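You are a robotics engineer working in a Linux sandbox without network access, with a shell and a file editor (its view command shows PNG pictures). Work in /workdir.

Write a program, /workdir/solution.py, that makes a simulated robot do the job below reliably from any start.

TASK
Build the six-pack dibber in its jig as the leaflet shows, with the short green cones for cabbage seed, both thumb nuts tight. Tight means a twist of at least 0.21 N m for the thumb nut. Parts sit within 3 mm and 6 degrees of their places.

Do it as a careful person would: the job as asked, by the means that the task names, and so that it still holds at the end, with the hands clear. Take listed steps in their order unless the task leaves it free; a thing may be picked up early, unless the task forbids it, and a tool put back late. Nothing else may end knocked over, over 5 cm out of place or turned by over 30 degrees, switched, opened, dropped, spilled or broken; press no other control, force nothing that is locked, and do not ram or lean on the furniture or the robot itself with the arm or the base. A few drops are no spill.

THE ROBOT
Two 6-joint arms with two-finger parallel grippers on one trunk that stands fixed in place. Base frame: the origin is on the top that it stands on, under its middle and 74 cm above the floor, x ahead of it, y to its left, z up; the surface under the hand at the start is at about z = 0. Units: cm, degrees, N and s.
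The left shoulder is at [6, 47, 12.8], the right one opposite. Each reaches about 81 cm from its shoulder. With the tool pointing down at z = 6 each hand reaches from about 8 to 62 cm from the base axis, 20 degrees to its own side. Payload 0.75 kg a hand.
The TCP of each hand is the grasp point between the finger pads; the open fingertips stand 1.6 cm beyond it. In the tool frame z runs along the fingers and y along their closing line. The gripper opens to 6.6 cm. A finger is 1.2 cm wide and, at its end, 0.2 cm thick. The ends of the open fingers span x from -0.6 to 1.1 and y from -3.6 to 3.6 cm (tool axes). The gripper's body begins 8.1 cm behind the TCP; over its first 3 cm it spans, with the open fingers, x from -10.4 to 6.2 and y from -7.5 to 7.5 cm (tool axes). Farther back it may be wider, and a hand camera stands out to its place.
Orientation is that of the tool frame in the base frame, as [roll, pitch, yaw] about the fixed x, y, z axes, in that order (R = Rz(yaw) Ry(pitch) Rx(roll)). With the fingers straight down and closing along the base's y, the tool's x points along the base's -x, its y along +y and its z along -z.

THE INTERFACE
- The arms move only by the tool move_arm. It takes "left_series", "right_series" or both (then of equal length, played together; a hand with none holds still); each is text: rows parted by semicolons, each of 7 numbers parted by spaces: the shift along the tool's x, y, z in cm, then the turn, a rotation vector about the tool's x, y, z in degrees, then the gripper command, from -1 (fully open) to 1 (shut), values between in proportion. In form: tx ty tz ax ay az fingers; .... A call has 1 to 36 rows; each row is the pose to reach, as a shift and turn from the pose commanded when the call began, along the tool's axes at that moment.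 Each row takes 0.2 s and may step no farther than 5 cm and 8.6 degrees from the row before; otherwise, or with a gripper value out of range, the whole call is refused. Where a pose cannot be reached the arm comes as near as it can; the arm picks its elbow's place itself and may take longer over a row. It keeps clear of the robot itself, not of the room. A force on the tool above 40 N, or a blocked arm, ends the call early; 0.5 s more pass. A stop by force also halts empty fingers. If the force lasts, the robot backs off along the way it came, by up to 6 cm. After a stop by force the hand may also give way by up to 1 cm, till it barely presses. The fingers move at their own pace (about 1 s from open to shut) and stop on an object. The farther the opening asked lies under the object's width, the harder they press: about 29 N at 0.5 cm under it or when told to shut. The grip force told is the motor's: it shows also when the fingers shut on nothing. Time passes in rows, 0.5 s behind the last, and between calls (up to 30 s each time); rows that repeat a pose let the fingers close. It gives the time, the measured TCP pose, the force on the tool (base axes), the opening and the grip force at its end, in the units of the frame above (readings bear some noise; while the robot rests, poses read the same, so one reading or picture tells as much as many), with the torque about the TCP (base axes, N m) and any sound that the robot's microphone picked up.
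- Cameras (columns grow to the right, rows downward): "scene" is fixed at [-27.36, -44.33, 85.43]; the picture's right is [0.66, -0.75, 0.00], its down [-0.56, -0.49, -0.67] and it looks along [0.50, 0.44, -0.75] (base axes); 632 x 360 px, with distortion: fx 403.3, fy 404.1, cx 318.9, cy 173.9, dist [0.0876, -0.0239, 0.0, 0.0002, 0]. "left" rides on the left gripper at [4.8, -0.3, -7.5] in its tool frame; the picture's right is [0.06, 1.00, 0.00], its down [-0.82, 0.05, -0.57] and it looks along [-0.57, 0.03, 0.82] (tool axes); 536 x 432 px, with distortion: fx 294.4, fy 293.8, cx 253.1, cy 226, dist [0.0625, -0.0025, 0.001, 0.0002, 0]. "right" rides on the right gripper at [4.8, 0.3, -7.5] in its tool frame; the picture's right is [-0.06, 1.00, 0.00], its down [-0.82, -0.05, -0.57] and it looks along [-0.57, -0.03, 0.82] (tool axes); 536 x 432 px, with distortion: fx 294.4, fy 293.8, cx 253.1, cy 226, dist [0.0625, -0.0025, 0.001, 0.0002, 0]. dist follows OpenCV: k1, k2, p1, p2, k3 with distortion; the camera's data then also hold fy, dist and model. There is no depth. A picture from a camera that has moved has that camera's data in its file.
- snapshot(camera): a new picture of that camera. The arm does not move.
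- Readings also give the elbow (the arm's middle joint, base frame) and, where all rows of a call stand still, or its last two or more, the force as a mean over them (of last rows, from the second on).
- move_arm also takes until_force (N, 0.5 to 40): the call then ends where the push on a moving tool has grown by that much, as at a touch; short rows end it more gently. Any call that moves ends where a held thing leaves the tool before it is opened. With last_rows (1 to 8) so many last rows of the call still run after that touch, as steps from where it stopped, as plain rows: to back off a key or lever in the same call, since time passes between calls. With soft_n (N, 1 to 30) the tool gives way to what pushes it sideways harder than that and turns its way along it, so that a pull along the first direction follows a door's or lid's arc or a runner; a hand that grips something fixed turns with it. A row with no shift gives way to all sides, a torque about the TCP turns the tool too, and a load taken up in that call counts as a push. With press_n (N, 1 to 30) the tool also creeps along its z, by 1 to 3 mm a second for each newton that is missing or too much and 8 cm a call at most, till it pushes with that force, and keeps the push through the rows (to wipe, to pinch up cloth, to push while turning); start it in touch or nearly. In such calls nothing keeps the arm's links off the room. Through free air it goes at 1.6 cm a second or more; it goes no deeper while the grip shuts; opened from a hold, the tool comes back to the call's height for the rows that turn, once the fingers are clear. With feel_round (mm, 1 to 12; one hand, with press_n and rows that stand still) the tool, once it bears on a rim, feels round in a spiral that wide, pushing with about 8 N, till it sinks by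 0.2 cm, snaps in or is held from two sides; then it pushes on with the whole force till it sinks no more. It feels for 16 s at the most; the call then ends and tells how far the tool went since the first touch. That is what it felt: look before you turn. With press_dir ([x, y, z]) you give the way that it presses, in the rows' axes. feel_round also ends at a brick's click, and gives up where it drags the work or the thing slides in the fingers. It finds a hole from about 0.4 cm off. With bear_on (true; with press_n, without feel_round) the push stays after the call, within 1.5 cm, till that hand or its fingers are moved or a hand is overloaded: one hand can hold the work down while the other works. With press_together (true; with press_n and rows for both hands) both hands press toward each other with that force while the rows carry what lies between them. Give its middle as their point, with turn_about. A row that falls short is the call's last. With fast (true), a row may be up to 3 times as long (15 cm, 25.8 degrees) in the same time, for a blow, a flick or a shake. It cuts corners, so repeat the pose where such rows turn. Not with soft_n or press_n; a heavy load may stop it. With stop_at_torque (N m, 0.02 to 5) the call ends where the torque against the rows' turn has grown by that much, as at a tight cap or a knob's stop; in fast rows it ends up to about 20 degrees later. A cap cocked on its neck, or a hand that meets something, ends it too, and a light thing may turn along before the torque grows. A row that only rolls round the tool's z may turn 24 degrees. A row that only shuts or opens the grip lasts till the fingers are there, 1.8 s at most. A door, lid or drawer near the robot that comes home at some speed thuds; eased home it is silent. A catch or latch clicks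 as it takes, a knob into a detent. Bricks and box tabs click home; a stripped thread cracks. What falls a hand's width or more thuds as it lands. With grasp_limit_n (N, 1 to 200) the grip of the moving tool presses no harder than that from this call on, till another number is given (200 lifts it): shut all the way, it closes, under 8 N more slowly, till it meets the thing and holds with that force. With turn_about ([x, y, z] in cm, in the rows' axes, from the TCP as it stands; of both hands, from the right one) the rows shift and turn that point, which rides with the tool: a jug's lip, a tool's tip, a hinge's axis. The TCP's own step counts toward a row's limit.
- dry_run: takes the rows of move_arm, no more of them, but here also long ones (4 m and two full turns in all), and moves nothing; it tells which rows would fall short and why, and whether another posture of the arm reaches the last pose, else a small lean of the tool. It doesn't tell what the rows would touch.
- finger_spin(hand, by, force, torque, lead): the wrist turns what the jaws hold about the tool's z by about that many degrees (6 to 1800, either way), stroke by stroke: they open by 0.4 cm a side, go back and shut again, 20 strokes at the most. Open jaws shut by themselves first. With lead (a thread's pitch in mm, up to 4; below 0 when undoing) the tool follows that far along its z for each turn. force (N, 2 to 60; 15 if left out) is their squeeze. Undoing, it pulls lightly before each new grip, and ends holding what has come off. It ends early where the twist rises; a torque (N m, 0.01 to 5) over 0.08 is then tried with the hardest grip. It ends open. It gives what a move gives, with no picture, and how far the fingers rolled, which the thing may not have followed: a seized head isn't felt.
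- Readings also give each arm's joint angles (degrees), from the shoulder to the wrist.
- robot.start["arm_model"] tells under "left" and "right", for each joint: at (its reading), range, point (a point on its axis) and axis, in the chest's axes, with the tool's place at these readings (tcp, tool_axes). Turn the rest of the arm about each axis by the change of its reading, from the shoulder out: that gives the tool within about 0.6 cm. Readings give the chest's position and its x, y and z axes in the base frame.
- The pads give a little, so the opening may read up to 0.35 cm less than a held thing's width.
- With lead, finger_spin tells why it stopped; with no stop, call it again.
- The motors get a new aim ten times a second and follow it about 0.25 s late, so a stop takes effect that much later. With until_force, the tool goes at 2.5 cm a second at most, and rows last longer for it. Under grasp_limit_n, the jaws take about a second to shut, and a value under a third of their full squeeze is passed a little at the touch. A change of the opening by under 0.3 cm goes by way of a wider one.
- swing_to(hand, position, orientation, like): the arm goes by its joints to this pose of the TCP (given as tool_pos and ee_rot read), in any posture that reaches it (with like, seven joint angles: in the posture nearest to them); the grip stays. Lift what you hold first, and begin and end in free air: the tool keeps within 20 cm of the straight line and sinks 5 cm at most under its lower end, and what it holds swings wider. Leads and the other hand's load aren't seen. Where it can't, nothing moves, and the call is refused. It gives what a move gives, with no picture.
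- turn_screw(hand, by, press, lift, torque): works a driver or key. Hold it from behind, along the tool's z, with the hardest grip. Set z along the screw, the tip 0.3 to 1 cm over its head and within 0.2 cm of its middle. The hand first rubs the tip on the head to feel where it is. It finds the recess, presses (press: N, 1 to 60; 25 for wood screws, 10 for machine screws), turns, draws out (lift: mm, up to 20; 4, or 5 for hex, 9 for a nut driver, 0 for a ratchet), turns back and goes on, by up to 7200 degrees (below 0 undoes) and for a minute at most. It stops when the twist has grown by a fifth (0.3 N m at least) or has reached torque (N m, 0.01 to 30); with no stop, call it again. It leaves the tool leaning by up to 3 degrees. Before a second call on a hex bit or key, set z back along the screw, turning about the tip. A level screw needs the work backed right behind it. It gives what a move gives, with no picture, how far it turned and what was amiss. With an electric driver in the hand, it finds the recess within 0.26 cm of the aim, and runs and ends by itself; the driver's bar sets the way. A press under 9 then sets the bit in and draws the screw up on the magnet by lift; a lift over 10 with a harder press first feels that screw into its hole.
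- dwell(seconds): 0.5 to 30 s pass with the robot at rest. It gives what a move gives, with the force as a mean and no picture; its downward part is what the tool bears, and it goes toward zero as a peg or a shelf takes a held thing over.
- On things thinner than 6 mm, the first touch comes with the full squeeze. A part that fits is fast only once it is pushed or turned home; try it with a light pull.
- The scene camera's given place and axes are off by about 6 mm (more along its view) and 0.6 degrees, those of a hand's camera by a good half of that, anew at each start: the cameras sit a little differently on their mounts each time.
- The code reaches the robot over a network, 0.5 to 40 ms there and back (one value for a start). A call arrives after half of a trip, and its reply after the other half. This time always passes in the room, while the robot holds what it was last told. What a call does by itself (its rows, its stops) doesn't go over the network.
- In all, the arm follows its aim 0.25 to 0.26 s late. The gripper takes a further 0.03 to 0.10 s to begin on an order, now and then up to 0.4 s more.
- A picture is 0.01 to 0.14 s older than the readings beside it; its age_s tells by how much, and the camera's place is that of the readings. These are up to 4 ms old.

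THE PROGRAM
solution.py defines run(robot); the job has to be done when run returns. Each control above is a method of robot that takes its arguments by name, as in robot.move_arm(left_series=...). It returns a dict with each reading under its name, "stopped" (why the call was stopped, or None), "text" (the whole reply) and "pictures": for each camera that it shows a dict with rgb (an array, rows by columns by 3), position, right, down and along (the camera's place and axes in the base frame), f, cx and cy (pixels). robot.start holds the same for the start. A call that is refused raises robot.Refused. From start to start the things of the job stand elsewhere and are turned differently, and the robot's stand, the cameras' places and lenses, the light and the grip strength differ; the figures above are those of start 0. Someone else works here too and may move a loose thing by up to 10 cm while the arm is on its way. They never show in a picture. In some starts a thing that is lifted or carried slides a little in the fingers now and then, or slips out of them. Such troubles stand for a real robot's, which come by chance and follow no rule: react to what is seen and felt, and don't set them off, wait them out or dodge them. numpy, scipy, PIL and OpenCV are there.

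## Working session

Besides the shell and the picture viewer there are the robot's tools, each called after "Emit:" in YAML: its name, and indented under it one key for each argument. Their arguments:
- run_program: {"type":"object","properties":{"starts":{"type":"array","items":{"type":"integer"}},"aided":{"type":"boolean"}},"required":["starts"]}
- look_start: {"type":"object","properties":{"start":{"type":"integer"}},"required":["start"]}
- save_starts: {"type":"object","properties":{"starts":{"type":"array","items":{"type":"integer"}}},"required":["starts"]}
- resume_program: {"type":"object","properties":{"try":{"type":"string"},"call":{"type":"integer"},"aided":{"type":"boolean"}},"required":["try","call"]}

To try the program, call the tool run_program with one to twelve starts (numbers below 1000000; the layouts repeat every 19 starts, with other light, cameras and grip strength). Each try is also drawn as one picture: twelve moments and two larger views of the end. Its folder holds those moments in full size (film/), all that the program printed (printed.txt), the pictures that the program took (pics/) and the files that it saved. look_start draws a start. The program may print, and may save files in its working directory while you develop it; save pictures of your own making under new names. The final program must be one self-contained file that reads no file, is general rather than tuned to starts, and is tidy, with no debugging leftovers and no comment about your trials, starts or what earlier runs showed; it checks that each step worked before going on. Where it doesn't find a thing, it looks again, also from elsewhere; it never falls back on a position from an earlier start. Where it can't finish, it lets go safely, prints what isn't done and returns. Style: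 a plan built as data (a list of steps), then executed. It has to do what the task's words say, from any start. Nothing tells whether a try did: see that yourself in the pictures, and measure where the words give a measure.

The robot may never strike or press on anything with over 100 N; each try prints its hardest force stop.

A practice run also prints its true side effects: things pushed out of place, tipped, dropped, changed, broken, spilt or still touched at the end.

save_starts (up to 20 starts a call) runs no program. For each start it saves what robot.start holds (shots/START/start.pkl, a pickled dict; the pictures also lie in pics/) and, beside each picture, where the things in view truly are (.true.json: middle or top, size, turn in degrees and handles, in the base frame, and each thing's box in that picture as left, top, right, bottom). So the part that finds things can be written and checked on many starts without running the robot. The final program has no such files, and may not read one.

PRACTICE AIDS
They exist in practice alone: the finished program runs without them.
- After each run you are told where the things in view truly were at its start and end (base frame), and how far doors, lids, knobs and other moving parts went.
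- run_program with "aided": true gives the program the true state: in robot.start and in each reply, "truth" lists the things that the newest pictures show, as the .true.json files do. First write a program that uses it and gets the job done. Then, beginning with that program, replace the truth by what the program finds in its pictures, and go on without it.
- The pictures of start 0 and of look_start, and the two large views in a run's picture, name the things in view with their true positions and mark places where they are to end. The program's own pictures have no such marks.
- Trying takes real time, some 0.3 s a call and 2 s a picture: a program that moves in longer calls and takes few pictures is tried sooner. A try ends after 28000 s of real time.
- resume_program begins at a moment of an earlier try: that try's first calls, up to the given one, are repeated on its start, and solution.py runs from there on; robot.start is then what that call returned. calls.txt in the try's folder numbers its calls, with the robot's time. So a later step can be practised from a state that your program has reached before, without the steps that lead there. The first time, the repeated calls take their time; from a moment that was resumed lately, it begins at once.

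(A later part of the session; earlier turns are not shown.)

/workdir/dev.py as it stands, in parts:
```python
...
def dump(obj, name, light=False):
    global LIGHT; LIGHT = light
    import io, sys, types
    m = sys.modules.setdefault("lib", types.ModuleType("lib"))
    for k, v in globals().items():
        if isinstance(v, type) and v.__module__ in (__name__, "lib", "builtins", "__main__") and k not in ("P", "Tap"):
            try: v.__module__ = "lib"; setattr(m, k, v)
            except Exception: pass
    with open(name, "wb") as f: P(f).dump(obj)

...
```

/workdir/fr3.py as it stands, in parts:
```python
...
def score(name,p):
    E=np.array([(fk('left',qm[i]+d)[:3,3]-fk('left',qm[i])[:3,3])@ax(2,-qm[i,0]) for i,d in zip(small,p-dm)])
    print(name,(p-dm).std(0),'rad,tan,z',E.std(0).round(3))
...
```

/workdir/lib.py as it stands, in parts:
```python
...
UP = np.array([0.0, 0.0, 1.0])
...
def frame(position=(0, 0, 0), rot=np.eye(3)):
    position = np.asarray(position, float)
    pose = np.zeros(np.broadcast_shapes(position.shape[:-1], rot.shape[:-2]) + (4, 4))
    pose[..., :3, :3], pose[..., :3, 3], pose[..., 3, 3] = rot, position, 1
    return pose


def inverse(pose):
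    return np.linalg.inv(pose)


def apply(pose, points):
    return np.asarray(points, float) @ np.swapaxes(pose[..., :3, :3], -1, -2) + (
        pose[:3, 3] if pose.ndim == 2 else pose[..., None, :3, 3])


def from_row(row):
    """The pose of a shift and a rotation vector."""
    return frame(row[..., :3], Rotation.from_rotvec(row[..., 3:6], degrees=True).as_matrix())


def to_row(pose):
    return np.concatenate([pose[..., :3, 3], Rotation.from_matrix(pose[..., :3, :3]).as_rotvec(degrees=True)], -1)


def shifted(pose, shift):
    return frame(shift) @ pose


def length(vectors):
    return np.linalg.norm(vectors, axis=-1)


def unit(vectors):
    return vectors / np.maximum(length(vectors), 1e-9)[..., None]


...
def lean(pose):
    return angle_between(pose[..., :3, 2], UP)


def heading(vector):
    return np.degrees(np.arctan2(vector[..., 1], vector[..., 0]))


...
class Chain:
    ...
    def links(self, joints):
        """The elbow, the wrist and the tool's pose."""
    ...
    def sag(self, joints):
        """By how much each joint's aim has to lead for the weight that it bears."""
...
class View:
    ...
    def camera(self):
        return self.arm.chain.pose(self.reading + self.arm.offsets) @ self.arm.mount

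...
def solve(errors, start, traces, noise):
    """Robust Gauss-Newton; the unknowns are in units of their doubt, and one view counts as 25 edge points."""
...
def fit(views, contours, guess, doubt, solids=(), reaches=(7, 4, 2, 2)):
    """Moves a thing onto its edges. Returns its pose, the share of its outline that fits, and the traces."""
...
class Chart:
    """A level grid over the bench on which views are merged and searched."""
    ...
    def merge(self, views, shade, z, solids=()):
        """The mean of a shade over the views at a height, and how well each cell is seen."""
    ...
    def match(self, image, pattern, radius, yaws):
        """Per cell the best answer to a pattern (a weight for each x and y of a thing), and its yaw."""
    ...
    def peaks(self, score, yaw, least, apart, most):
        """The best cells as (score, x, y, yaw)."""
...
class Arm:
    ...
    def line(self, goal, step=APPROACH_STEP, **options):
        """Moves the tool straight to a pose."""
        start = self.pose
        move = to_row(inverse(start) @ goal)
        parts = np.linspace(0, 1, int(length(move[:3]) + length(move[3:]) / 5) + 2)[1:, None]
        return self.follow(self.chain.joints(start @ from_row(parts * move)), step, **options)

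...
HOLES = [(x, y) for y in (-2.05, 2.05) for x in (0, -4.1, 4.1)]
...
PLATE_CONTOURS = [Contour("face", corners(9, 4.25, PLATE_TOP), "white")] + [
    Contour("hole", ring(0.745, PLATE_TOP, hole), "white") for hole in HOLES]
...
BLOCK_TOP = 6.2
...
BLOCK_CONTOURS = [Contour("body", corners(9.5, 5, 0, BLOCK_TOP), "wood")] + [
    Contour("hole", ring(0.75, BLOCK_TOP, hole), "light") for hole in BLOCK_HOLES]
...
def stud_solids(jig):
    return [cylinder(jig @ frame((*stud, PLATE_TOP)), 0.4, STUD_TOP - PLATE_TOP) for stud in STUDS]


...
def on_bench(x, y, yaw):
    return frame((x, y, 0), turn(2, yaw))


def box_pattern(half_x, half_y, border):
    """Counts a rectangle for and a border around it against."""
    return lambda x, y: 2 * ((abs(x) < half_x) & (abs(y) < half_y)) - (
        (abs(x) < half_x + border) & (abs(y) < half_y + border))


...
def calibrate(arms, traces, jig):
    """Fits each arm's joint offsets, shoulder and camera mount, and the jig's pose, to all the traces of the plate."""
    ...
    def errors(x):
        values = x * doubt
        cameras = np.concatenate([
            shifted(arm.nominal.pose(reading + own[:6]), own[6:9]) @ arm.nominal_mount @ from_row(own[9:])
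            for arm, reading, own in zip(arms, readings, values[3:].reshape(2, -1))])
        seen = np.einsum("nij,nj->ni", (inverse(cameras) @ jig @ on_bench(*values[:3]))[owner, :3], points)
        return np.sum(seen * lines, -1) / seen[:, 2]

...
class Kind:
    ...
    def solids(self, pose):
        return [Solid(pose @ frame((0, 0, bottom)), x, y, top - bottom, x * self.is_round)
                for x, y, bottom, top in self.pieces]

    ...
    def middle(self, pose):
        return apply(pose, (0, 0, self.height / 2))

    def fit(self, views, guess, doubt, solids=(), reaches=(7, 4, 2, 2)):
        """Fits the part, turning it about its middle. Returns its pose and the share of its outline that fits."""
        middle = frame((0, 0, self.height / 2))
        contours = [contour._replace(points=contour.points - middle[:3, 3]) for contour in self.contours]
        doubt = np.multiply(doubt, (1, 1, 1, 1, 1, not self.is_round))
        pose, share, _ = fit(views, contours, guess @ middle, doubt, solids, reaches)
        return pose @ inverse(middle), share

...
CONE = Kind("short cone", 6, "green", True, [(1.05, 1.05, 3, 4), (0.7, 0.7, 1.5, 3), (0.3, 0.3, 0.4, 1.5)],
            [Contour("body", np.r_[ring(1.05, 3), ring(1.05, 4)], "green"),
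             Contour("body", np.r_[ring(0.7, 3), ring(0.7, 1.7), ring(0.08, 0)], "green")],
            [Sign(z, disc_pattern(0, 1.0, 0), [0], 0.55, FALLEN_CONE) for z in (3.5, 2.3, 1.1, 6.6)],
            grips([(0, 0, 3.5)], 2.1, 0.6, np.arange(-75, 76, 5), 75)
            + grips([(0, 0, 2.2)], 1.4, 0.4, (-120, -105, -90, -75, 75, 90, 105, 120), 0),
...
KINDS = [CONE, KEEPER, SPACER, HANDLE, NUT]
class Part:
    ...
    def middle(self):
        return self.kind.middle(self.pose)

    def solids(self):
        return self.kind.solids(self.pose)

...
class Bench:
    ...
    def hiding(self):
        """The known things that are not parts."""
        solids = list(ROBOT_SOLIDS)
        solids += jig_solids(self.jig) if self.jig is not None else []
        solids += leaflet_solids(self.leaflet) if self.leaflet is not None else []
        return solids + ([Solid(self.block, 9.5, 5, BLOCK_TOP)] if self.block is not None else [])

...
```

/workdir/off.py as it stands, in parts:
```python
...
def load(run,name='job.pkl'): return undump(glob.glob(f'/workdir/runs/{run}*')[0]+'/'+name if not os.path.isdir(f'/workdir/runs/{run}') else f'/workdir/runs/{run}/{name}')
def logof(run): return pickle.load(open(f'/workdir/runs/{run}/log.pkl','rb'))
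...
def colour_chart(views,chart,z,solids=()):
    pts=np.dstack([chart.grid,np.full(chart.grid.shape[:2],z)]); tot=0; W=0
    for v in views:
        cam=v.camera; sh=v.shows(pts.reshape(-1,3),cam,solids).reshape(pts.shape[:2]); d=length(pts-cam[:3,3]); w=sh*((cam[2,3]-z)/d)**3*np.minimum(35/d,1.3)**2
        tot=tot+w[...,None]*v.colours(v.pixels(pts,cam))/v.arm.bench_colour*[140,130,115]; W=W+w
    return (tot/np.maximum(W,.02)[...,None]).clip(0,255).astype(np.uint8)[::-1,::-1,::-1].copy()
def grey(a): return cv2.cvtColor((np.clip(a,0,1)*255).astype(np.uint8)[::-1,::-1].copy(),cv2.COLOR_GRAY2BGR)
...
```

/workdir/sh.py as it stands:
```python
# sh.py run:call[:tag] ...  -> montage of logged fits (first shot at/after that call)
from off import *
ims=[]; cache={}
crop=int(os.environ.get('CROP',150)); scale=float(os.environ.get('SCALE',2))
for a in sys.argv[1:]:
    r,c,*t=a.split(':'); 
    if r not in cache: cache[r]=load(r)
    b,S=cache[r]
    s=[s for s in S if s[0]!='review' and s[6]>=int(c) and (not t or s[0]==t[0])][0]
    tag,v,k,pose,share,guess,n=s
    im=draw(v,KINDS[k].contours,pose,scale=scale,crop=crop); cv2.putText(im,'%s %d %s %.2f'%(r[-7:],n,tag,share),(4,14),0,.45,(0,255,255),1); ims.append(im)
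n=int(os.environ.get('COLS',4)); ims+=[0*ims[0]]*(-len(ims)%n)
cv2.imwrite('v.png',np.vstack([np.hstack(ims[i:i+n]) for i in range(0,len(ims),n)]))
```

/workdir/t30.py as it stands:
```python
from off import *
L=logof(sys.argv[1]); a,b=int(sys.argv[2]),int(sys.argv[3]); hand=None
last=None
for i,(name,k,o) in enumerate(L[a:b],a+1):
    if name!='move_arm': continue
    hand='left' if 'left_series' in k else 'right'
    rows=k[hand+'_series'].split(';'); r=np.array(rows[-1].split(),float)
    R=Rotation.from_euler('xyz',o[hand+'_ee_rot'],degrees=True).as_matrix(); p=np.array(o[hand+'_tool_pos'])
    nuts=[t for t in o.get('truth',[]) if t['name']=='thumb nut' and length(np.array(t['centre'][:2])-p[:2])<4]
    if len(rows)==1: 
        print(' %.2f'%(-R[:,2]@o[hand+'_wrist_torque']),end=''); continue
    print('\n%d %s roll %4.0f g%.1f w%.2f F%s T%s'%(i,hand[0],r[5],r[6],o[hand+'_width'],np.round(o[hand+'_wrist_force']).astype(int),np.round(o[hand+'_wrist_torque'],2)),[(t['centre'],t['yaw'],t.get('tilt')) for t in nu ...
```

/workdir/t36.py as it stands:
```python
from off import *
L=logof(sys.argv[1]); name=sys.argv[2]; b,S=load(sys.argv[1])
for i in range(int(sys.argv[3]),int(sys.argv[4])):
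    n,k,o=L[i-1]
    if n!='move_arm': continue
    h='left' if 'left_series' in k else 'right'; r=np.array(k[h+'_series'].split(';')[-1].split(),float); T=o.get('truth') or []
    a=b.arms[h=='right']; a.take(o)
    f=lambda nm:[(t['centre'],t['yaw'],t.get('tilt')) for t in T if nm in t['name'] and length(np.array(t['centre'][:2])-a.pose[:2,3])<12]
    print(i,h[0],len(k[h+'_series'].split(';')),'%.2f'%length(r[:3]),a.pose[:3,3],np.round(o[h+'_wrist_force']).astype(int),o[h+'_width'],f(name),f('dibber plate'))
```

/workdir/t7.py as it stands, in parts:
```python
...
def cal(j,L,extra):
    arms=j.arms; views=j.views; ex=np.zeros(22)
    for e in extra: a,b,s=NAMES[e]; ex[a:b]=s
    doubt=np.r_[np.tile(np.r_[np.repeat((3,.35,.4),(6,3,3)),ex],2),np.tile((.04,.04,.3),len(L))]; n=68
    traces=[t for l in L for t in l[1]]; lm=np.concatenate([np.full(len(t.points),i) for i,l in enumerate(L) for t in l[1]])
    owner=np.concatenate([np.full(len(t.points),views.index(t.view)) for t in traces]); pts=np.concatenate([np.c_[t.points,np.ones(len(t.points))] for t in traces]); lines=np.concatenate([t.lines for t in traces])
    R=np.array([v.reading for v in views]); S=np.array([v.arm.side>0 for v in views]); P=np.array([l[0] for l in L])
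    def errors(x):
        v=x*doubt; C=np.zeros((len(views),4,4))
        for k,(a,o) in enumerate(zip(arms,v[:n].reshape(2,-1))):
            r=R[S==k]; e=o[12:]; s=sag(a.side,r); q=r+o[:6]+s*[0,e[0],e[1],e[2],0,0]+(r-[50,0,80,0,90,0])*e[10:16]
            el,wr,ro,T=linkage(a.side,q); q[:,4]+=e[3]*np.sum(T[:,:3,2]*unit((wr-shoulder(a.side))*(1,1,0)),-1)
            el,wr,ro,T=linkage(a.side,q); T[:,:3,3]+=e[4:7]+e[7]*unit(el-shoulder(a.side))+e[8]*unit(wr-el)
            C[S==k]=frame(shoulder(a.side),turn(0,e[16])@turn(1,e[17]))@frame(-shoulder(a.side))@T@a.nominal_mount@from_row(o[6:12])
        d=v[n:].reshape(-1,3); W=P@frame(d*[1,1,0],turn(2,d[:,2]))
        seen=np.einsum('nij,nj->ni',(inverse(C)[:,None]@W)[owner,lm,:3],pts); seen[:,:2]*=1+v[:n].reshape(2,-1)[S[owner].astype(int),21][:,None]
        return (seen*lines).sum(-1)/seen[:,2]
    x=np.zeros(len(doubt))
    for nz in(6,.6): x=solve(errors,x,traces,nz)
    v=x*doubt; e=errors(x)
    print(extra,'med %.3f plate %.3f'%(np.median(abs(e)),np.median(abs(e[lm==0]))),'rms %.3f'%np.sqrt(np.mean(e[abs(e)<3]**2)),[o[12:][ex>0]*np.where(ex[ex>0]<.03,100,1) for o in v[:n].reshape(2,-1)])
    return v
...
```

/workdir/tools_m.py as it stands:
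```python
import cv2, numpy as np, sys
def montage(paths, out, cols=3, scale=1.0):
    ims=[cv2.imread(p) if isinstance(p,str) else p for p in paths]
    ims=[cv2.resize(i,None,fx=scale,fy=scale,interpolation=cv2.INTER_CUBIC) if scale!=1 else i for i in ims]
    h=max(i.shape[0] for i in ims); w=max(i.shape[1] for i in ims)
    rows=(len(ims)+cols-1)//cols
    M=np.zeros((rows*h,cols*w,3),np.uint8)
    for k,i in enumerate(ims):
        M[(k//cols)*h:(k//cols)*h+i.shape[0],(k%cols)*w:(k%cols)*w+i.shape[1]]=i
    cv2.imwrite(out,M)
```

```bash
cd /workdir && cat > t37.py <<'E'
from off import *
def torques(ch,q):
    elbow,wrist,tool=ch.links(q); tcp=tool[...,:3,3]; out=unit((wrist-ch.shoulder)*(1,1,0)); o=[np.sum((p-ch.shoulder)*out,-1)/100 for p in (elbow,wrist,tcp)]
    s=ch.sag(q); t=np.zeros(q.shape); t[...,1]=s[...,1]; t[...,2]=s[...,2]; t[...,3]=s[...,3]
    ax=unit(np.cross(wrist-elbow,tcp-wrist)); t[...,4]=0.025*np.sum(np.cross(tcp-wrist,UP)*ax,-1); return t
def cal(b,traces,mode,extra=()):
    d1=np.r_[np.repeat((3,.4,.35,.4),(6,3,3,3)),np.array([0,1,1,1,1,0])*(1. if 'f' in mode else 0),np.ones(12)*(.5 if 'e' in mode else 0),np.ones(8)*(.3 if 'a' in mode else 0)]
    doubt=np.r_[5,5,8,d1,d1,np.tile((.1,.1,.3),len(extra))]; N=len(d1); T=list(traces)+list(extra)
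    own=np.repeat(np.arange(len(T)),[len(t.points) for t in T]); P=np.concatenate([np.c_[t.points,np.ones(len(t.points))] for t in T]); Ln=np.concatenate([t.lines for t in T])
    def cams(v,views):
        C=np.zeros((len(views),4,4))
        for k,a in enumerate(b.arms):
            i=[n for n,w in enumerate(views) if w.arm is a]
            if not i: continue
            o=v[3+k*N:3+(k+1)*N]; r=np.array([views[n].reading for n in i]); q=r+o[:6]+o[15:21]*torques(a.nominal,r)+o[21:27]*np.sin(np.radians(r))+o[27:33]*np.cos(np.radians(r))
            C[i]=shifted(frame(a.nominal.shoulder)@from_row(np.r_[0,0,0,o[33:35],0])@frame(-a.nominal.shoulder)@a.nominal.pose(q),o[6:9])@a.nominal_mount@from_row(o[9:15])
        return C
    def errors(x):
        v=x*doubt; J=np.array([b.jig@on_bench(*v[:3])]*len(T))
        for k in range(len(extra)): J[len(traces)+k]=J[0]@on_bench(*v[3+2*N+3*k:6+2*N+3*k])
        s=np.einsum('nij,nj->ni',(inverse(cams(v,[t.view for t in T]))@J)[own,:3],P); return np.sum(s*Ln,-1)/s[:,2]
    x=np.zeros(len(doubt))
    for noise in (6,.6): x=solve(errors,x,T,noise)
    v=x*doubt; return v,np.median(abs(errors(x))),lambda views:cams(v,views),N
for r in sys.argv[1:]:
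    b,S=load(r); j0=b.jig=calibrate(b.arms,b.plate_traces,b.jig)[0]; done=set(); W=[]
    for s in S:
        if s[0]!='placed' or s[2]!=0 or s[4]<.6: continue
        tag,v,k,pose,share,guess,n=s; done.add(tuple(guess[:2,3].round()))
        sol=stud_solids(j0)+[x for h in HOLES if any(length(apply(j0,(*h,0))[:2]-d)<1.5 for d in done) for x in CONE.solids(j0@frame((*h,2.7)))]
        p6,sh6,(t,)=fit([v],PLATE_CONTOURS,j0,(.5,.5,.5,2,2,1),sol)
        if sh6>.7 and len(t.points)>120: W.append((t,inverse(p6)@v.camera))
    for mode,ex in (('',0),('f',0),('a',0),('fa',0),('e',0),('',1),('f',1),('fa',1),('e',1)):
        v,m,cams,N=cal(b,b.plate_traces,mode,[w[0] for w in W] if ex else ()); J=b.jig@on_bench(*v[:3])
        E=np.array([to_row(inverse(J@frame((0,0,5.7)))@c@inverse(w[1])@frame((0,0,5.7))) for c,w in zip(cams([w[0].view for w in W]),W)])
        print(r[-7:],'%-3s'%mode,ex,'med %.3f'%m,'rms',np.sqrt((E**2).mean(0)),'flex',v[3+16:3+20],v[3+N+16:3+N+20],'shift',v[9:12],v[9+N:12+N],'tilt',v[36:38],v[36+N:38+N])
E
python t37.py 022_start13 021_start0 022_start2
```

```text
start13     0 med 0.195 rms [0.06 0.06 0.07 0.82 0.89 0.33] flex [0. 0. 0. 0.] [0. 0. 0. 0.] shift [-0.01  0.11 -0.11] [ 0.01 -0.11  0.08] tilt [0. 0.] [0. 0.]
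start13 f   0 med 0.191 rms [0.06 0.06 0.05 0.81 0.88 0.32] flex [ 0.08  0.13 -0.01 -0.09] [-0.02 -0.05 -0.11 -0.18] shift [-0.01  0.11 -0.08] [ 0.01 -0.11  0.11] tilt [0. 0.] [0. 0.]
start13 a   0 med 0.161 rms [0.06 0.06 0.05 0.59 0.9  0.34] flex [0. 0. 0. 0.] [0. 0. 0. 0.] shift [-0.01  0.12  0.05] [ 0.01 -0.12  0.24] tilt [0.05 0.32] [0.35 0.39]
start13 fa  0 med 0.153 rms [0.06 0.06 0.04 0.58 0.9  0.34] flex [ 0.08  0.14  0.02 -0.06] [ 0.05  0.07  0.01 -0.11] shift [-0.01  0.12  0.04] [ 0.01 -0.12  0.25] tilt [-0.01  0.3 ] [0.3  0.43]
start13 e   0 med 0.174 rms [0.07 0.07 0.04 0.83 0.92 0.33] flex [0. 0. 0. 0.] [0. 0. 0. 0.] shift [-0.01  0.09 -0.15] [ 0.01 -0.09  0.1 ] tilt [0. 0.] [0. 0.]
start13     1 med 0.211 rms [0.06 0.06 0.04 0.83 0.92 0.33] flex [0. 0. 0. 0.] [0. 0. 0. 0.] shift [-0.01  0.12 -0.15] [ 0.01 -0.12  0.08] tilt [0. 0.] [0. 0.]
start13 f   1 med 0.199 rms [0.06 0.06 0.03 0.78 0.89 0.32] flex [ 0.13  0.18 -0.09 -0.13] [-0.02 -0.05 -0.11 -0.18] shift [-0.01  0.1  -0.03] [ 0.01 -0.1   0.11] tilt [0. 0.] [0. 0.]
start13 fa  1 med 0.160 rms [0.06 0.06 0.03 0.5  0.91 0.33] flex [ 0.13  0.18 -0.05 -0.1 ] [ 0.05  0.07  0.01 -0.11] shift [-0.01  0.12  0.11] [ 0.01 -0.12  0.25] tilt [-0.02  0.36] [0.3  0.43]
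start13 e   1 med 0.185 rms [0.06 0.05 0.03 0.78 0.92 0.32] flex [0. 0. 0. 0.] [0. 0. 0. 0.] shift [-0.01  0.1  -0.09] [ 0.01 -0.1   0.1 ] tilt [0. 0.] [0. 0.]
_start0     0 med 0.191 rms [0.08 0.06 0.05 0.45 0.18 0.09] flex [0. 0. 0. 0.] [0. 0. 0. 0.] shift [ 0.02 -0.16  0.27] [-0.02  0.16  0.06] tilt [0. 0.] [0. 0.]
_start0 f   0 med 0.173 rms [0.07 0.05 0.05 0.46 0.15 0.11] flex [-0.11 -0.03  0.01 -0.06] [ 0.08  0.57 -0.13 -0.  ] shift [ 0.02 -0.22  0.21] [-0.02  0.22 -0.03] tilt [0. 0.] [0. 0.]
_start0 a   0 med 0.160 rms [0.09 0.05 0.04 0.21 0.14 0.08] flex [0. 0. 0. 0.] [0. 0. 0. 0.] shift [ 0.02 -0.17  0.11] [-0.02  0.17  0.07] tilt [-0.2  -0.33] [-0.34 -0.26]
_start0 fa  0 med 0.142 rms [0.07 0.05 0.05 0.22 0.15 0.1 ] flex [-0.1   0.05 -0.05  0.  ] [-0.04  0.35 -0.16  0.18] shift [ 0.02 -0.25  0.1 ] [-0.02  0.25 -0.07] tilt [-0.09 -0.3 ] [-0.33 -0.31]
_start0 e   0 med 0.170 rms [0.08 0.06 0.05 0.44 0.14 0.15] flex [0. 0. 0. 0.] [0. 0. 0. 0.] shift [ 0.02 -0.26  0.19] [-0.02  0.26  0.02] tilt [0. 0.] [0. 0.]
_start0     1 med 0.182 rms [0.08 0.06 0.05 0.44 0.16 0.09] flex [0. 0. 0. 0.] [0. 0. 0. 0.] shift [ 0.02 -0.16  0.25] [-0.02  0.16  0.06] tilt [0. 0.] [0. 0.]
_start0 f   1 med 0.173 rms [0.06 0.05 0.04 0.44 0.13 0.1 ] flex [-0.08 -0.09  0.01 -0.11] [ 0.04  0.56 -0.06  0.03] shift [ 0.02 -0.21  0.2 ] [-0.02  0.21 -0.02] tilt [0. 0.] [0. 0.]
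_start0 fa  1 med 0.143 rms [0.07 0.05 0.04 0.2  0.12 0.09] flex [-0.09 -0.05 -0.01 -0.03] [-0.05  0.34 -0.13  0.19] shift [ 0.02 -0.23  0.09] [-0.02  0.23 -0.07] tilt [-0.02 -0.28] [-0.32 -0.33]
_start0 e   1 med 0.169 rms [0.06 0.05 0.04 0.43 0.12 0.09] flex [0. 0. 0. 0.] [0. 0. 0. 0.] shift [ 0.02 -0.25  0.18] [-0.02  0.25  0.05] tilt [0. 0.] [0. 0.]
_start2     0 med 0.159 rms [0.08 0.1  0.07 0.53 0.4  0.29] flex [0. 0. 0. 0.] [0. 0. 0. 0.] shift [0.02 0.01 0.16] [-0.02 -0.01  0.26] tilt [0. 0.] [0. 0.]
_start2 f   0 med 0.148 rms [0.08 0.11 0.06 0.56 0.4  0.32] flex [-0.02 -0.06  0.03 -0.08] [-0.13  0.32 -0.01 -0.18] shift [ 0.02 -0.01  0.15] [-0.02  0.01  0.2 ] tilt [0. 0.] [0. 0.]
_start2 a   0 med 0.153 rms [0.07 0.1  0.07 0.22 0.33 0.29] flex [0. 0. 0. 0.] [0. 0. 0. 0.] shift [ 0.02 -0.    0.12] [-0.02  0.    0.18] tilt [-0.08 -0.08] [-0.12 -0.37]
_start2 fa  0 med 0.133 rms [0.08 0.11 0.06 0.24 0.35 0.3 ] flex [-0.02 -0.05 -0.01 -0.09] [-0.16  0.21 -0.11 -0.14] shift [ 0.02 -0.02  0.13] [-0.02  0.02  0.13] tilt [-0.04 -0.06] [-0.12 -0.37]
_start2 e   0 med 0.142 rms [0.08 0.11 0.07 0.59 0.43 0.34] flex [0. 0. 0. 0.] [0. 0. 0. 0.] shift [ 0.02 -0.03  0.11] [-0.02  0.03  0.17] tilt [0. 0.] [0. 0.]
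_start2     1 med 0.163 rms [0.07 0.09 0.06 0.52 0.39 0.28] flex [0. 0. 0. 0.] [0. 0. 0. 0.] shift [0.02 0.01 0.18] [-0.02 -0.01  0.25] tilt [0. 0.] [0. 0.]
_start2 f   1 med 0.149 rms [0.08 0.11 0.06 0.53 0.41 0.3 ] flex [-0.02 -0.05  0.09 -0.06] [-0.13  0.25 -0.07 -0.17] shift [ 0.02 -0.01  0.13] [-0.02  0.01  0.19] tilt [0. 0.] [0. 0.]
_start2 fa  1 med 0.131 rms [0.07 0.11 0.06 0.21 0.34 0.29] flex [-0.01 -0.03  0.04 -0.08] [-0.11  0.24 -0.12 -0.15] shift [ 0.02 -0.03  0.12] [-0.02  0.03  0.1 ] tilt [-0.07 -0.06] [-0.1  -0.41]
_start2 e   1 med 0.145 rms [0.07 0.1  0.06 0.54 0.42 0.29] flex [0. 0. 0. 0.] [0. 0. 0. 0.] shift [ 0.02 -0.    0.13] [-0.02  0.    0.18] tilt [0. 0.] [0. 0.]
```

```bash
cd /workdir && python t36.py 022_start3 "thumb nut" 596 608 | cut -c1-150; python t30.py 022_start3 693 790 | grep -v "g-0" | cut -c1-130;  python t30.py 022_start3 1244 1330 | grep -v "g-0" | cut -c1-130
```

```text
596 r 3 0.24 [14.76  2.11 17.27] [ -2 -11  -5] 2.99 [([14.9, 2.5, 16.3], -76.0, 0)] [([15.0, -5.0, 9.7], -90.0, 0)]
597 r 3 0.13 [14.72  2.19 17.64] [ -2 -14  -5] 2.99 [([14.9, 2.6, 16.7], -76.0, 0)] [([15.0, -5.0, 9.7], -90.0, 0)]
598 r 3 0.66 [14.72  2.25 17.24] [ 3 16  3] 2.99 [([14.9, 2.6, 16.3], -76.0, 0)] [([15.0, -5.0, 9.7], -90.0, 0)]
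599 r 3 0.21 [14.8   2.08 17.17] [ 4 17  3] 2.99 [([14.9, 2.5, 16.2], -76.0, 1)] [([15.0, -5.0, 9.7], -90.0, 0)]
600 r 3 0.38 [14.72  2.1  17.2 ] [ 0  3 -2] 2.99 [([14.9, 2.5, 16.2], -76.0, 0)] [([15.0, -5.0, 9.7], -90.0, 0)]
601 r 3 0.73 [14.68  2.15 17.27] [ 1  1 -1] 2.99 [([14.8, 2.5, 16.3], -76.0, 0)] [([15.0, -5.0, 9.7], -90.0, 0)]
602 r 5 1.01 [14.68  2.24 16.67] [1 3 5] 2.99 [([14.8, 2.6, 15.7], -76.0, 0)] [([15.0, -5.0, 9.7], -90.0, 0)]
604 r 26 0.76 [14.73  2.28 16.64] [1 3 1] 2.99 [([15.0, 2.5, 15.7], -101.0, 1)] [([15.0, -4.9, 9.7], -90.0, 0)]
605 r 2 0.00 [14.73  2.29 16.64] [1 7 3] 4.21 [([15.0, 2.5, 15.5], -101.0, 0)] [([15.0, -4.9, 9.7], -90.0, 0)]
606 r 8 4.25 [14.76  2.38 21.11] [ -2 -17  -7] 4.21 [([15.0, 2.5, 15.5], -101.0, 0)] [([15.0, -4.9, 9.7], -90.0, 0)]

705 l roll   -0 g1.0 w3.07 F[-1  2 -1] T[-0.04 -0.11 -0.01] [([15.1, 2.4, 15.6], -102.0, 0)] tw -0.01
706 l roll  160 g1.0 w3.07 F[-2 10  1] T[ 0.07 -0.05  0.03] [([15.1, 2.4, 15.5], 99.0, 0)] tw 0.03
707 l roll  155 g1.0 w3.07 F[  1 -14   3] T[0.18 0.08 0.05] [([15.1, 2.4, 15.4], -56.0, 0)] tw 0.05
718 l roll   -0 g1.0 w3.02 F[-1  0  1] T[ 0.05  0.05 -0.03] [([15.1, 2.4, 15.4], -56.0, 0)] tw -0.03
719 l roll  160 g1.0 w3.02 F[-1  7 -2] T[-0.07  0.    0.05] [([15.1, 2.5, 15.4], 144.0, 0)] tw 0.05
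720 l roll  155 g1.0 w3.02 F[  1 -11   1] T[0.12 0.16 0.04] [([15.0, 2.4, 15.3], -11.0, 0)] tw 0.04
727 l roll   -0 g1.0 w3.07 F[ 0 -3  0] T[-0.23  0.03  0.  ] [([15.1, 2.4, 15.3], -11.0, 0)] tw 0.01
728 l roll  160 g1.0 w3.07 F[-1  2  2] T[ 0.08 -0.12  0.07] [([15.0, 2.5, 15.3], -171.0, 0)] tw 0.07
729 l roll  155 g1.0 w3.07 F[  2 -12   2] T[0.17 0.27 0.06] [([15.1, 2.3, 15.2], 35.0, 0)] tw 0.05
738 l roll   -0 g1.0 w3.02 F[-1 11  0] T[-0.15  0.01  0.01] [([15.1, 2.3, 15.2], 35.0, 0)] tw 0.01
739 l roll  161 g1.0 w3.02 F[0 6 0] T[-0.03 -0.02  0.04] [([15.0, 2.5, 15.2], -125.0, 0)] tw 0.04
740 l roll  155 g1.0 w3.02 F[-1 -1 -4] T[-0.14  0.05  0.11] [([15.1, 2.3, 15.1], 79.0, 0)] tw 0.11 0.06 0.06 0.06
753 l roll   -0 g1.0 w3.07 F[ 1 -7 -1] T[0.26 0.02 0.04] [([15.1, 2.3, 15.1], 79.0, 0)] tw 0.03
754 l roll  160 g1.0 w3.07 F[-1  2  0] T[-0.2  -0.16 -0.1 ] [([15.1, 2.4, 15.1], 38.0, 0)] tw -0.09
767 l roll    0 g1.0 w3.07 F[-1  2  1] T[-0.23  0.03 -0.03] [([15.1, 2.3, 15.1], 38.0, 0)] tw -0.02
768 l roll    4 g1.0 w3.07 F[ 2 -9 -4] T[-0.28 -0.3   0.09] [([15.1, 2.4, 15.1], 34.0, 0)] tw 0.10 0.07 0.06 0.06
772 l roll   12 g1.0 w3.07 F[ 0  2 -6] T[ 0.19 -0.13  0.06] [([15.0, 2.4, 15.2], 23.0, 0)] tw 0.06 0.05 0.05 0.04
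776 l roll   12 g1.0 w3.07 F[-1  7 -9] T[0.01 0.11 0.06] [([15.0, 2.4, 15.2], 11.0, 0)] tw 0.06 0.08 0.10 0.06
780 l roll   12 g1.0 w3.07 F[-3 12 -6] T[-0.25 -0.07  0.1 ] [([15.0, 2.4, 15.2], -1.0, 0)] tw 0.11 0.06 0.04 0.05
784 l roll   12 g1.0 w3.07 F[-1  6 -7] T[ 0.32 -0.04  0.09] [([15.1, 2.4, 15.2], -14.0, 0)] tw 0.08 0.01 0.04 0.08

1260 r roll   -0 g1.0 w3.07 F[-4 -8 -1] T[ 0.49 -0.24 -0.14] [([14.9, -12.3, 14.7], -30.0, 0)] tw 0.04
1261 r roll    4 g1.0 w3.07 F[ 6 10  0] T[-0.33  0.08  0.41] [([14.9, -12.4, 14.7], -30.0, 0)] tw 0.29 0.30 0.26 0.30
1265 r roll    3 g1.0 w3.07 F[ 6 10  0] T[-0.23  0.11  0.32] [([14.9, -12.4, 14.7], -30.0, 0)] tw 0.23 0.23 0.24 0.22
1269 r roll    4 g1.0 w3.04 F[5 6 2] T[-0.11  0.09  0.18] [([14.9, -12.4, 14.7], -30.0, 0)] tw 0.13 0.16 0.13 0.18
1280 r roll   -0 g1.0 w3.07 F[4 8 0] T[ 0.23  0.02 -0.03] [([14.9, -12.5, 14.7], -30.0, 0)] tw 0.03
1281 r roll    9 g1.0 w3.04 F[4 7 2] T[-0.27  0.28  0.2 ] [([14.9, -12.5, 14.7], -30.0, 0)] tw 0.07 0.12 0.12 0.12
1285 r roll   11 g1.0 w3.02 F[6 8 2] T[-0.29  0.3   0.68] [([14.9, -12.4, 14.7], -30.0, 0)] tw 0.52 0.52 0.47 0.48
1302 l roll    0 g1.0 w3.07 F[ 2 -7  0] T[ 0.   -0.21  0.01] [([15.1, 2.4, 14.8], -87.0, 0)] tw 0.01
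1303 l roll    4 g1.0 w3.07 F[-1  9 -1] T[-0.19 -0.02  0.23] [([15.1, 2.4, 14.8], -87.0, 0)] tw 0.23 0.20 0.16 0.14
1307 l roll    5 g1.0 w3.02 F[-3 11  0] T[-0.31  0.15  0.1 ] [([15.1, 2.4, 14.8], -88.0, 0)] tw 0.11 0.05 0.10 0.07
1316 l roll    0 g1.0 w3.07 F[ 1 -4  1] T[0.01 0.1  0.  ] [([15.1, 2.4, 14.8], -88.0, 0)] tw -0.00
1317 l roll   12 g1.0 w3.02 F[-1  3 -4] T[0.   0.01 0.21] [([15.1, 2.4, 14.9], -88.0, 0)] tw 0.21 0.20 0.16 0.13
1321 l roll    8 g1.0 w2.99 F[-1 -6  2] T[0.19 0.03 0.36] [([15.1, 2.3, 14.9], -93.0, 0)] tw 0.36 0.33 0.26 0.22
1325 l roll    3 g1.0 w2.99 F[-4 16  0] T[-0.17 -0.05  0.35] [([15.1, 2.3, 14.9], -96.0, 0)] tw 0.35 0.30 0.29 0.25
```

```bash
cd /workdir && cat > t38.py <<'E'
from off import *
def nuts(L):
    out={0:[],1:[]}; py=None
    for i,(n,k,o) in enumerate(L,1):
        T=o.get('truth') or []; pl=[t for t in T if t['name']=='dibber plate']
        if pl and py is None: py=pl[0]['centre']
        if n!='move_arm' or py is None: continue
        h='left' if 'left_series' in k else 'right'; R=Rotation.from_euler('xyz',o[h+'_ee_rot'],degrees=True).as_matrix()
        r=np.array(k[h+'_series'].split(';')[-1].split(),float)
        for t in T:
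            c=t['centre']
            if t['name']=='thumb nut' and 14.3<c[2]<15.9 and abs(c[0]-py[0])<1:
                near=length(np.array(o[h+'_tool_pos'][:2])-c[:2])<5 and r[6]>.9
                out[int(c[1]>py[1])].append((i,c[2],t['yaw'],-R[:,2]@o[h+'_wrist_torque'] if near else np.nan,o[h+'_width']))
    return {k:np.array(v) for k,v in out.items() if v}
if __name__=='__main__':
    import matplotlib; matplotlib.use('Agg'); import matplotlib.pyplot as plt
    fig,ax=plt.subplots(len(sys.argv)-1,2,figsize=(14,2.6*(len(sys.argv)-1)),squeeze=False)
    for j,r in enumerate(sys.argv[1:]):
        for k,a in nuts(logof(r)).items():
            th=np.r_[0,np.cumsum((-np.diff(a[:,2])+60)%360-60)]; use=a[:,1]<15.45
            if not use.any(): continue
            _,u=np.unique(th[use],return_index=True); z0=np.median(a[use,1][u]+th[use][u]*.125/360); z=z0-th*.125/360
            print(r,k,'start z %.3f end z %.3f turned %d'%(z0,z[-1],th[-1]))
            ax[j,k].scatter(z,a[:,3],c=a[:,0],s=9); ax[j,k].set_xlim(15.0,14.6); ax[j,k].set_ylim(0,.6); ax[j,k].grid(); ax[j,k].set_title(r+' nut %d'%k,fontsize=8)
    plt.tight_layout(); plt.savefig('v.png',dpi=80)
E
python -c "import matplotlib" && python t38.py 021_start0 022_start2 022_start3
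```

```text
Traceback (most recent call last):
  File "<string>", line 1, in <module>
    import matplotlib
ModuleNotFoundError: No module named 'matplotlib'
```

```bash
cd /workdir && python - <<'E'
s=open('t38.py').read(); a=s.index("if __name__")
s=s[:a]+'''if __name__=='__main__':
    rows=[]
    for j,r in enumerate(sys.argv[1:]):
        row=[np.full((200,620,3),255,np.uint8) for _ in range(2)]
        for k,a in nuts(logof(r)).items():
            th=np.r_[0,np.cumsum((-np.diff(a[:,2])+60)%360-60)]; use=a[:,1]<15.45
            if not use.any(): continue
            _,u=np.unique(th[use],return_index=True); z0=np.median(a[use,1][u]+th[use][u]*.125/360); z=z0-th*.125/360
            print(r,k,'start z %.3f end z %.3f turned %d'%(z0,z[-1],th[-1])); im=row[k]
            for zz in np.arange(14.6,15.01,.05): x=int((15-zz)*1500); cv2.line(im,(x,0),(x,200),(220,220,220)); cv2.putText(im,'%.2f'%zz,(x,197),0,.35,(0,0,0))
            for t in np.arange(0,.6,.1): y=int(185-t*320); cv2.line(im,(0,y),(620,y),(220,220,220)); cv2.putText(im,'%.1f'%t,(0,y),0,.35,(0,0,0))
            for zz,t,n in zip(z,a[:,3],a[:,0]):
                f=(n-a[-1,0]+400)/400
                if np.isfinite(t): cv2.circle(im,(int((15-zz)*1500),int(185-t*320)),2,(int(255*(1-f)),0,int(255*f)),-1)
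            cv2.putText(im,'%s nut %d'%(r,k),(40,12),0,.45,(0,0,0))
        rows.append(np.hstack(row))
    cv2.imwrite('v.png',np.vstack(rows))
'''
open('t38.py','w').write(s)
E
python t38.py 021_start0 022_start2 022_start3 018_start0
```

```text
021_start0 0 start z 15.519 end z 14.751 turned 2211
021_start0 1 start z 15.566 end z 14.792 turned 2228
022_start2 0 start z 15.522 end z 14.793 turned 2101
022_start2 1 start z 15.572 end z 14.742 turned 2388
022_start3 0 start z 15.539 end z 14.726 turned 2341
022_start3 1 start z 15.623 end z 14.799 turned 2372Traceback (most recent call last):
  File "/workdir/t38.py", line 20, in <module>
    for k,a in nuts(logof(r)).items():
                    ~~~~~^^^
  File "/workdir/off.py", line 7, in logof
    def logof(run): return pickle.load(open(f'/workdir/runs/{run}/log.pkl','rb'))
                                       ~~~~^^^^^^^^^^^^^^^^^^^^^^^^^^^^^^^^^^^^^
FileNotFoundError: [Errno 2] No such file or directory: '/workdir/runs/018_start0/log.pkl'
```

View /workdir/v.png

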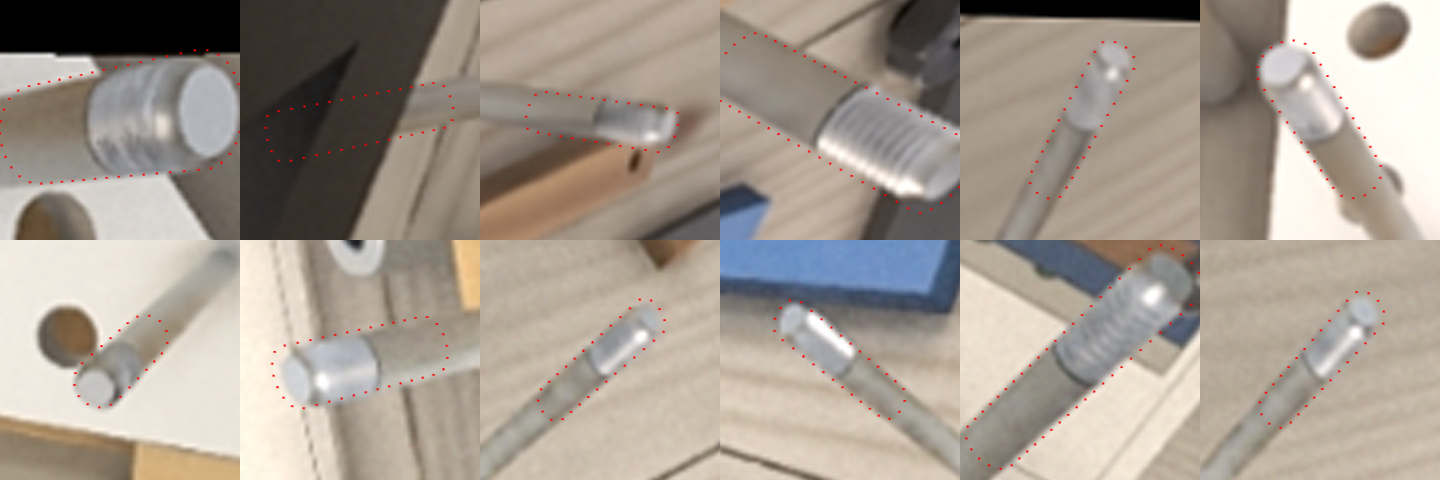

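```bash
cd /workdir && python t38.py 021_start0 022_start2 022_start3 >/dev/null; ls runs/018_start0 runs/019_start0
```

```text
runs/018_start0:
calls.txt
film
film.png
n429.pkl
pics
printed.txt
solution.py

runs/019_start0:
calls.txt
film
film.png
pics
printed.txt
solution.py
```

View /workdir/v.png

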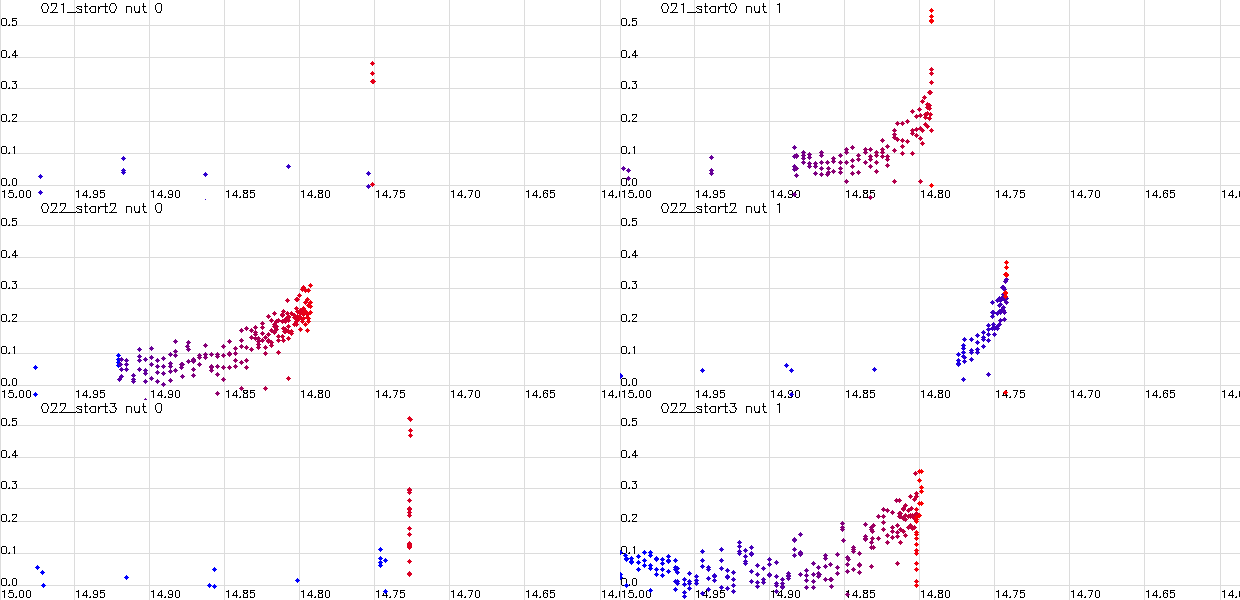

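```bash
cd /workdir
cat > t39.py <<'E'
from off import *
for r in sys.argv[1:]:
    b,S=load(r); L=logof(r)
    pl=[t for l in L for t in l[2].get('truth') or [] if t['name']=='dibber plate']
    j0=calibrate(b.arms,b.plate_traces,b.jig)[0]; G=j0@inverse(on_bench(*pl[0]['centre'][:2],90*np.sign(heading(j0[:3,0]))))
    prev=None
    for s in S:
        if s[0]!='held' or s[2] not in (2,4): continue
        tag,v,k,pose,share,guess,n=s; kind=KINDS[k]; m=kind.middle(pose); T=[t for t in L[n-1][2].get('truth') or [] if kind.name in t['name'] and length(np.array(t['centre'])-m)<2]
        state=(k,m[2]>14)
        if T and state!=prev and m[2]>14:
            t=apply(G,T[0]['centre']); tool=v.camera@inverse(v.arm.mount); R=pose[:3,:3]
            out=[(m-t)@R]
            for d in ((.3,.2,.3,0,0,0),(.3,.2,.3,1,4,0)):
                p2,s2=kind.fit([v],pose,d); out+=[(kind.middle(p2)-t)@R]
            print(r[-7:],n,kind.name[:6],v.arm.name[0],'tilt %.0f'%(180-lean(tool)),'sh %.2f'%share,'err',out[0],'freez',out[1],'free',out[2],'lean %.1f/%.1f/%s'%(lean(pose),lean(p2),T[0].get('tilt')),'cam',apply(inverse(pose),v.camera[:3,3]))
        prev=state
E
python t39.py 021_start0 022_start2 022_start3 022_start4
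```

```text
_start0 283 spacer r tilt 0 sh 1.00 err [-0.13 -0.15 -0.01] freez [-0.06 -0.16 -0.13] free [ 0.03 -0.14 -0.21] lean 0.1/1.5/0 cam [-3.92  0.31 10.91]
_start0 309 spacer r tilt 11 sh 0.95 err [ 0.05 -0.2  -0.17] freez [-0.01 -0.2  -0.1 ] free [ 0.36 -0.22 -0.36] lean 0.5/4.4/1 cam [-5.54  0.35 10.3 ]
_start0 356 thumb  l tilt 0 sh 0.95 err [-0.09 -0.1  -0.  ] freez [-0.11 -0.1   0.04] free [-0.02 -0.09 -0.09] lean 0.1/4.5/0 cam [-4.22 -0.32  9.1 ]
_start0 386 thumb  r tilt 13 sh 0.69 err [-0.11  0.02 -0.07] freez [-0.11  0.01 -0.09] free [-0.1   0.02 -0.11] lean 0.5/0.5/1 cam [-2.21  0.35  9.88]
_start2 364 spacer r tilt 0 sh 0.98 err [-0.06 -0.13 -0.18] freez [-0.02 -0.13 -0.25] free [ 0.1  -0.13 -0.35] lean 0.1/1.6/1 cam [-4.92  0.33 11.59]
_start2 391 spacer r tilt 0 sh 0.79 err [ 0.04 -0.16 -0.14] freez [ 0.1  -0.16 -0.26] free [ 0.21 -0.16 -0.35] lean 0.2/1.6/1 cam [-5.04  0.35 11.75]
_start2 433 thumb  r tilt 0 sh 0.84 err [ 0.06  0.07 -0.04] freez [0.02 0.08 0.02] free [ 0.06  0.07 -0.04] lean 0.2/5.1/1 cam [-4.97  0.32  9.86]
_start2 456 thumb  r tilt 0 sh 0.91 err [ 0.07 -0.02 -0.11] freez [-0.01 -0.01  0.01] free [-0.05  0.01  0.05] lean 0.3/4.3/1 cam [-5.04  0.35  9.84]
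_start3 338 spacer r tilt 0 sh 0.73 err [ 0.   -0.05 -0.12] freez [ 0.05 -0.06 -0.21] free [ 0.14 -0.06 -0.28] lean 0.3/0.9/0 cam [-4.72  0.05 11.24]
_start3 364 spacer r tilt 15 sh 0.78 err [-0.01 -0.01 -0.2 ] freez [-0.   -0.01 -0.22] free [-0.12  0.   -0.13] lean 0.5/3.3/0 cam [-2.44  0.05 12.29]
_start3 412 thumb  r tilt 0 sh 0.98 err [ 0.01  0.06 -0.09] freez [ 0.    0.06 -0.08] free [ 0.04  0.06 -0.13] lean 0.1/4.7/1 cam [-4.62  0.06  9.54]
_start3 555 thumb  l tilt 0 sh 0.91 err [ 0.07 -0.01 -0.04] freez [-0.03 -0.    0.09] free [ 0.07  0.   -0.04] lean 0.2/4.3/0 cam [-4.9  -0.16  9.76]
_start3 594 thumb  r tilt 0 sh 0.84 err [ 0.03  0.03 -0.03] freez [-0.07  0.04  0.1 ] free [-0.05  0.04  0.06] lean 0.3/3.8/1 cam [-4.65  0.06  9.55]
_start4 328 spacer r tilt 0 sh 0.98 err [ 0.05 -0.01 -0.08] freez [ 0.12 -0.02 -0.2 ] free [ 0.32 -0.04 -0.36] lean 0.2/2.7/0 cam [-4.61  0.27 10.92]
_start4 357 spacer r tilt 25 sh 0.80 err [ 0.03  0.08 -0.  ] freez [ 0.42  0.05 -0.24] free [ 0.27  0.03 -0.17] lean 0.4/1.5/0 cam [-7.6   0.26  8.45]
_start4 511 thumb  r tilt 0 sh 0.95 err [-0.04  0.04  0.01] freez [-0.08  0.04  0.07] free [-0.05  0.05  0.02] lean 0.5/3.2/0 cam [-4.39  0.28  9.35]
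```

```bash
cd /workdir && cat > t40.py <<'E'
from off import *
b,S=load('022_start14'); ch=Chart((-15,-62),(40,-20),.1); out=[]
for z in (1.2,2):
    im=colour_chart(b.views,ch,z); im=(255*(im/255.)**.6).astype(np.uint8)
    for x in range(-10,40,10): cv2.line(im,(0,int((40-x)*10)),(im.shape[1],int((40-x)*10)),(0,255,255)); cv2.putText(im,str(x),(0,int((40-x)*10)),0,.4,(0,255,255))
    for y in range(-60,-20,10): cv2.line(im,(int((-20-y)*10),0),(int((-20-y)*10),im.shape[0]),(0,255,255)); cv2.putText(im,str(y),(int((-20-y)*10),12),0,.4,(0,255,255))
    cv2.circle(im,(270,340),105,(0,0,255)); out.append(im)
R=[s for s in S if s[0]=='review'][-1][1]
sol=b.hiding(); ch=Chart((-15,-60),(75,60),.5)
for views in (b.views,R):
    wood=ch.merge(views,'wood',BLOCK_TOP,sol)[0]; score,yaw=ch.match(wood,box_pattern(9.5,5,2),14,np.arange(0,180,4)); score[length(ch.grid-b.jig[:2,3])<12]=0
    print(len(views),[(np.round(p,1),round(fit(views,BLOCK_CONTOURS,on_bench(*p[1:]),(1,1,0,0,0,4),sol)[1],2)) for p in ch.peaks(score,yaw,.2,5,4)])
    out.append(cv2.resize(grey(wood),(733,550))[:,100:480])
cv2.imwrite('v.png',np.hstack(out))
E
python t40.py
```

```text
46 [(array([  0.7,  69.5, -31.5,  88. ]), np.float64(0.14)), (array([ 0.6, 70. , 19.5, 88. ]), np.float64(0.16)), (array([ 0.6, 23. , 22. , 92. ]), np.float64(0.78)), (array([  0.6,  68.5,  24.5, 100. ]), np.float64(0.14))]
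21 [(array([  0.7,  70. , -44.5,  88. ]), np.float64(0.17)), (array([ 0.6, 69.5, 32. , 92. ]), np.float64(0.18)), (array([  0.6,  69.5, -31. ,  92. ]), np.float64(0.2)), (array([  0.6,  70. , -39.5,  92. ]), np.float64(0.19))]
```

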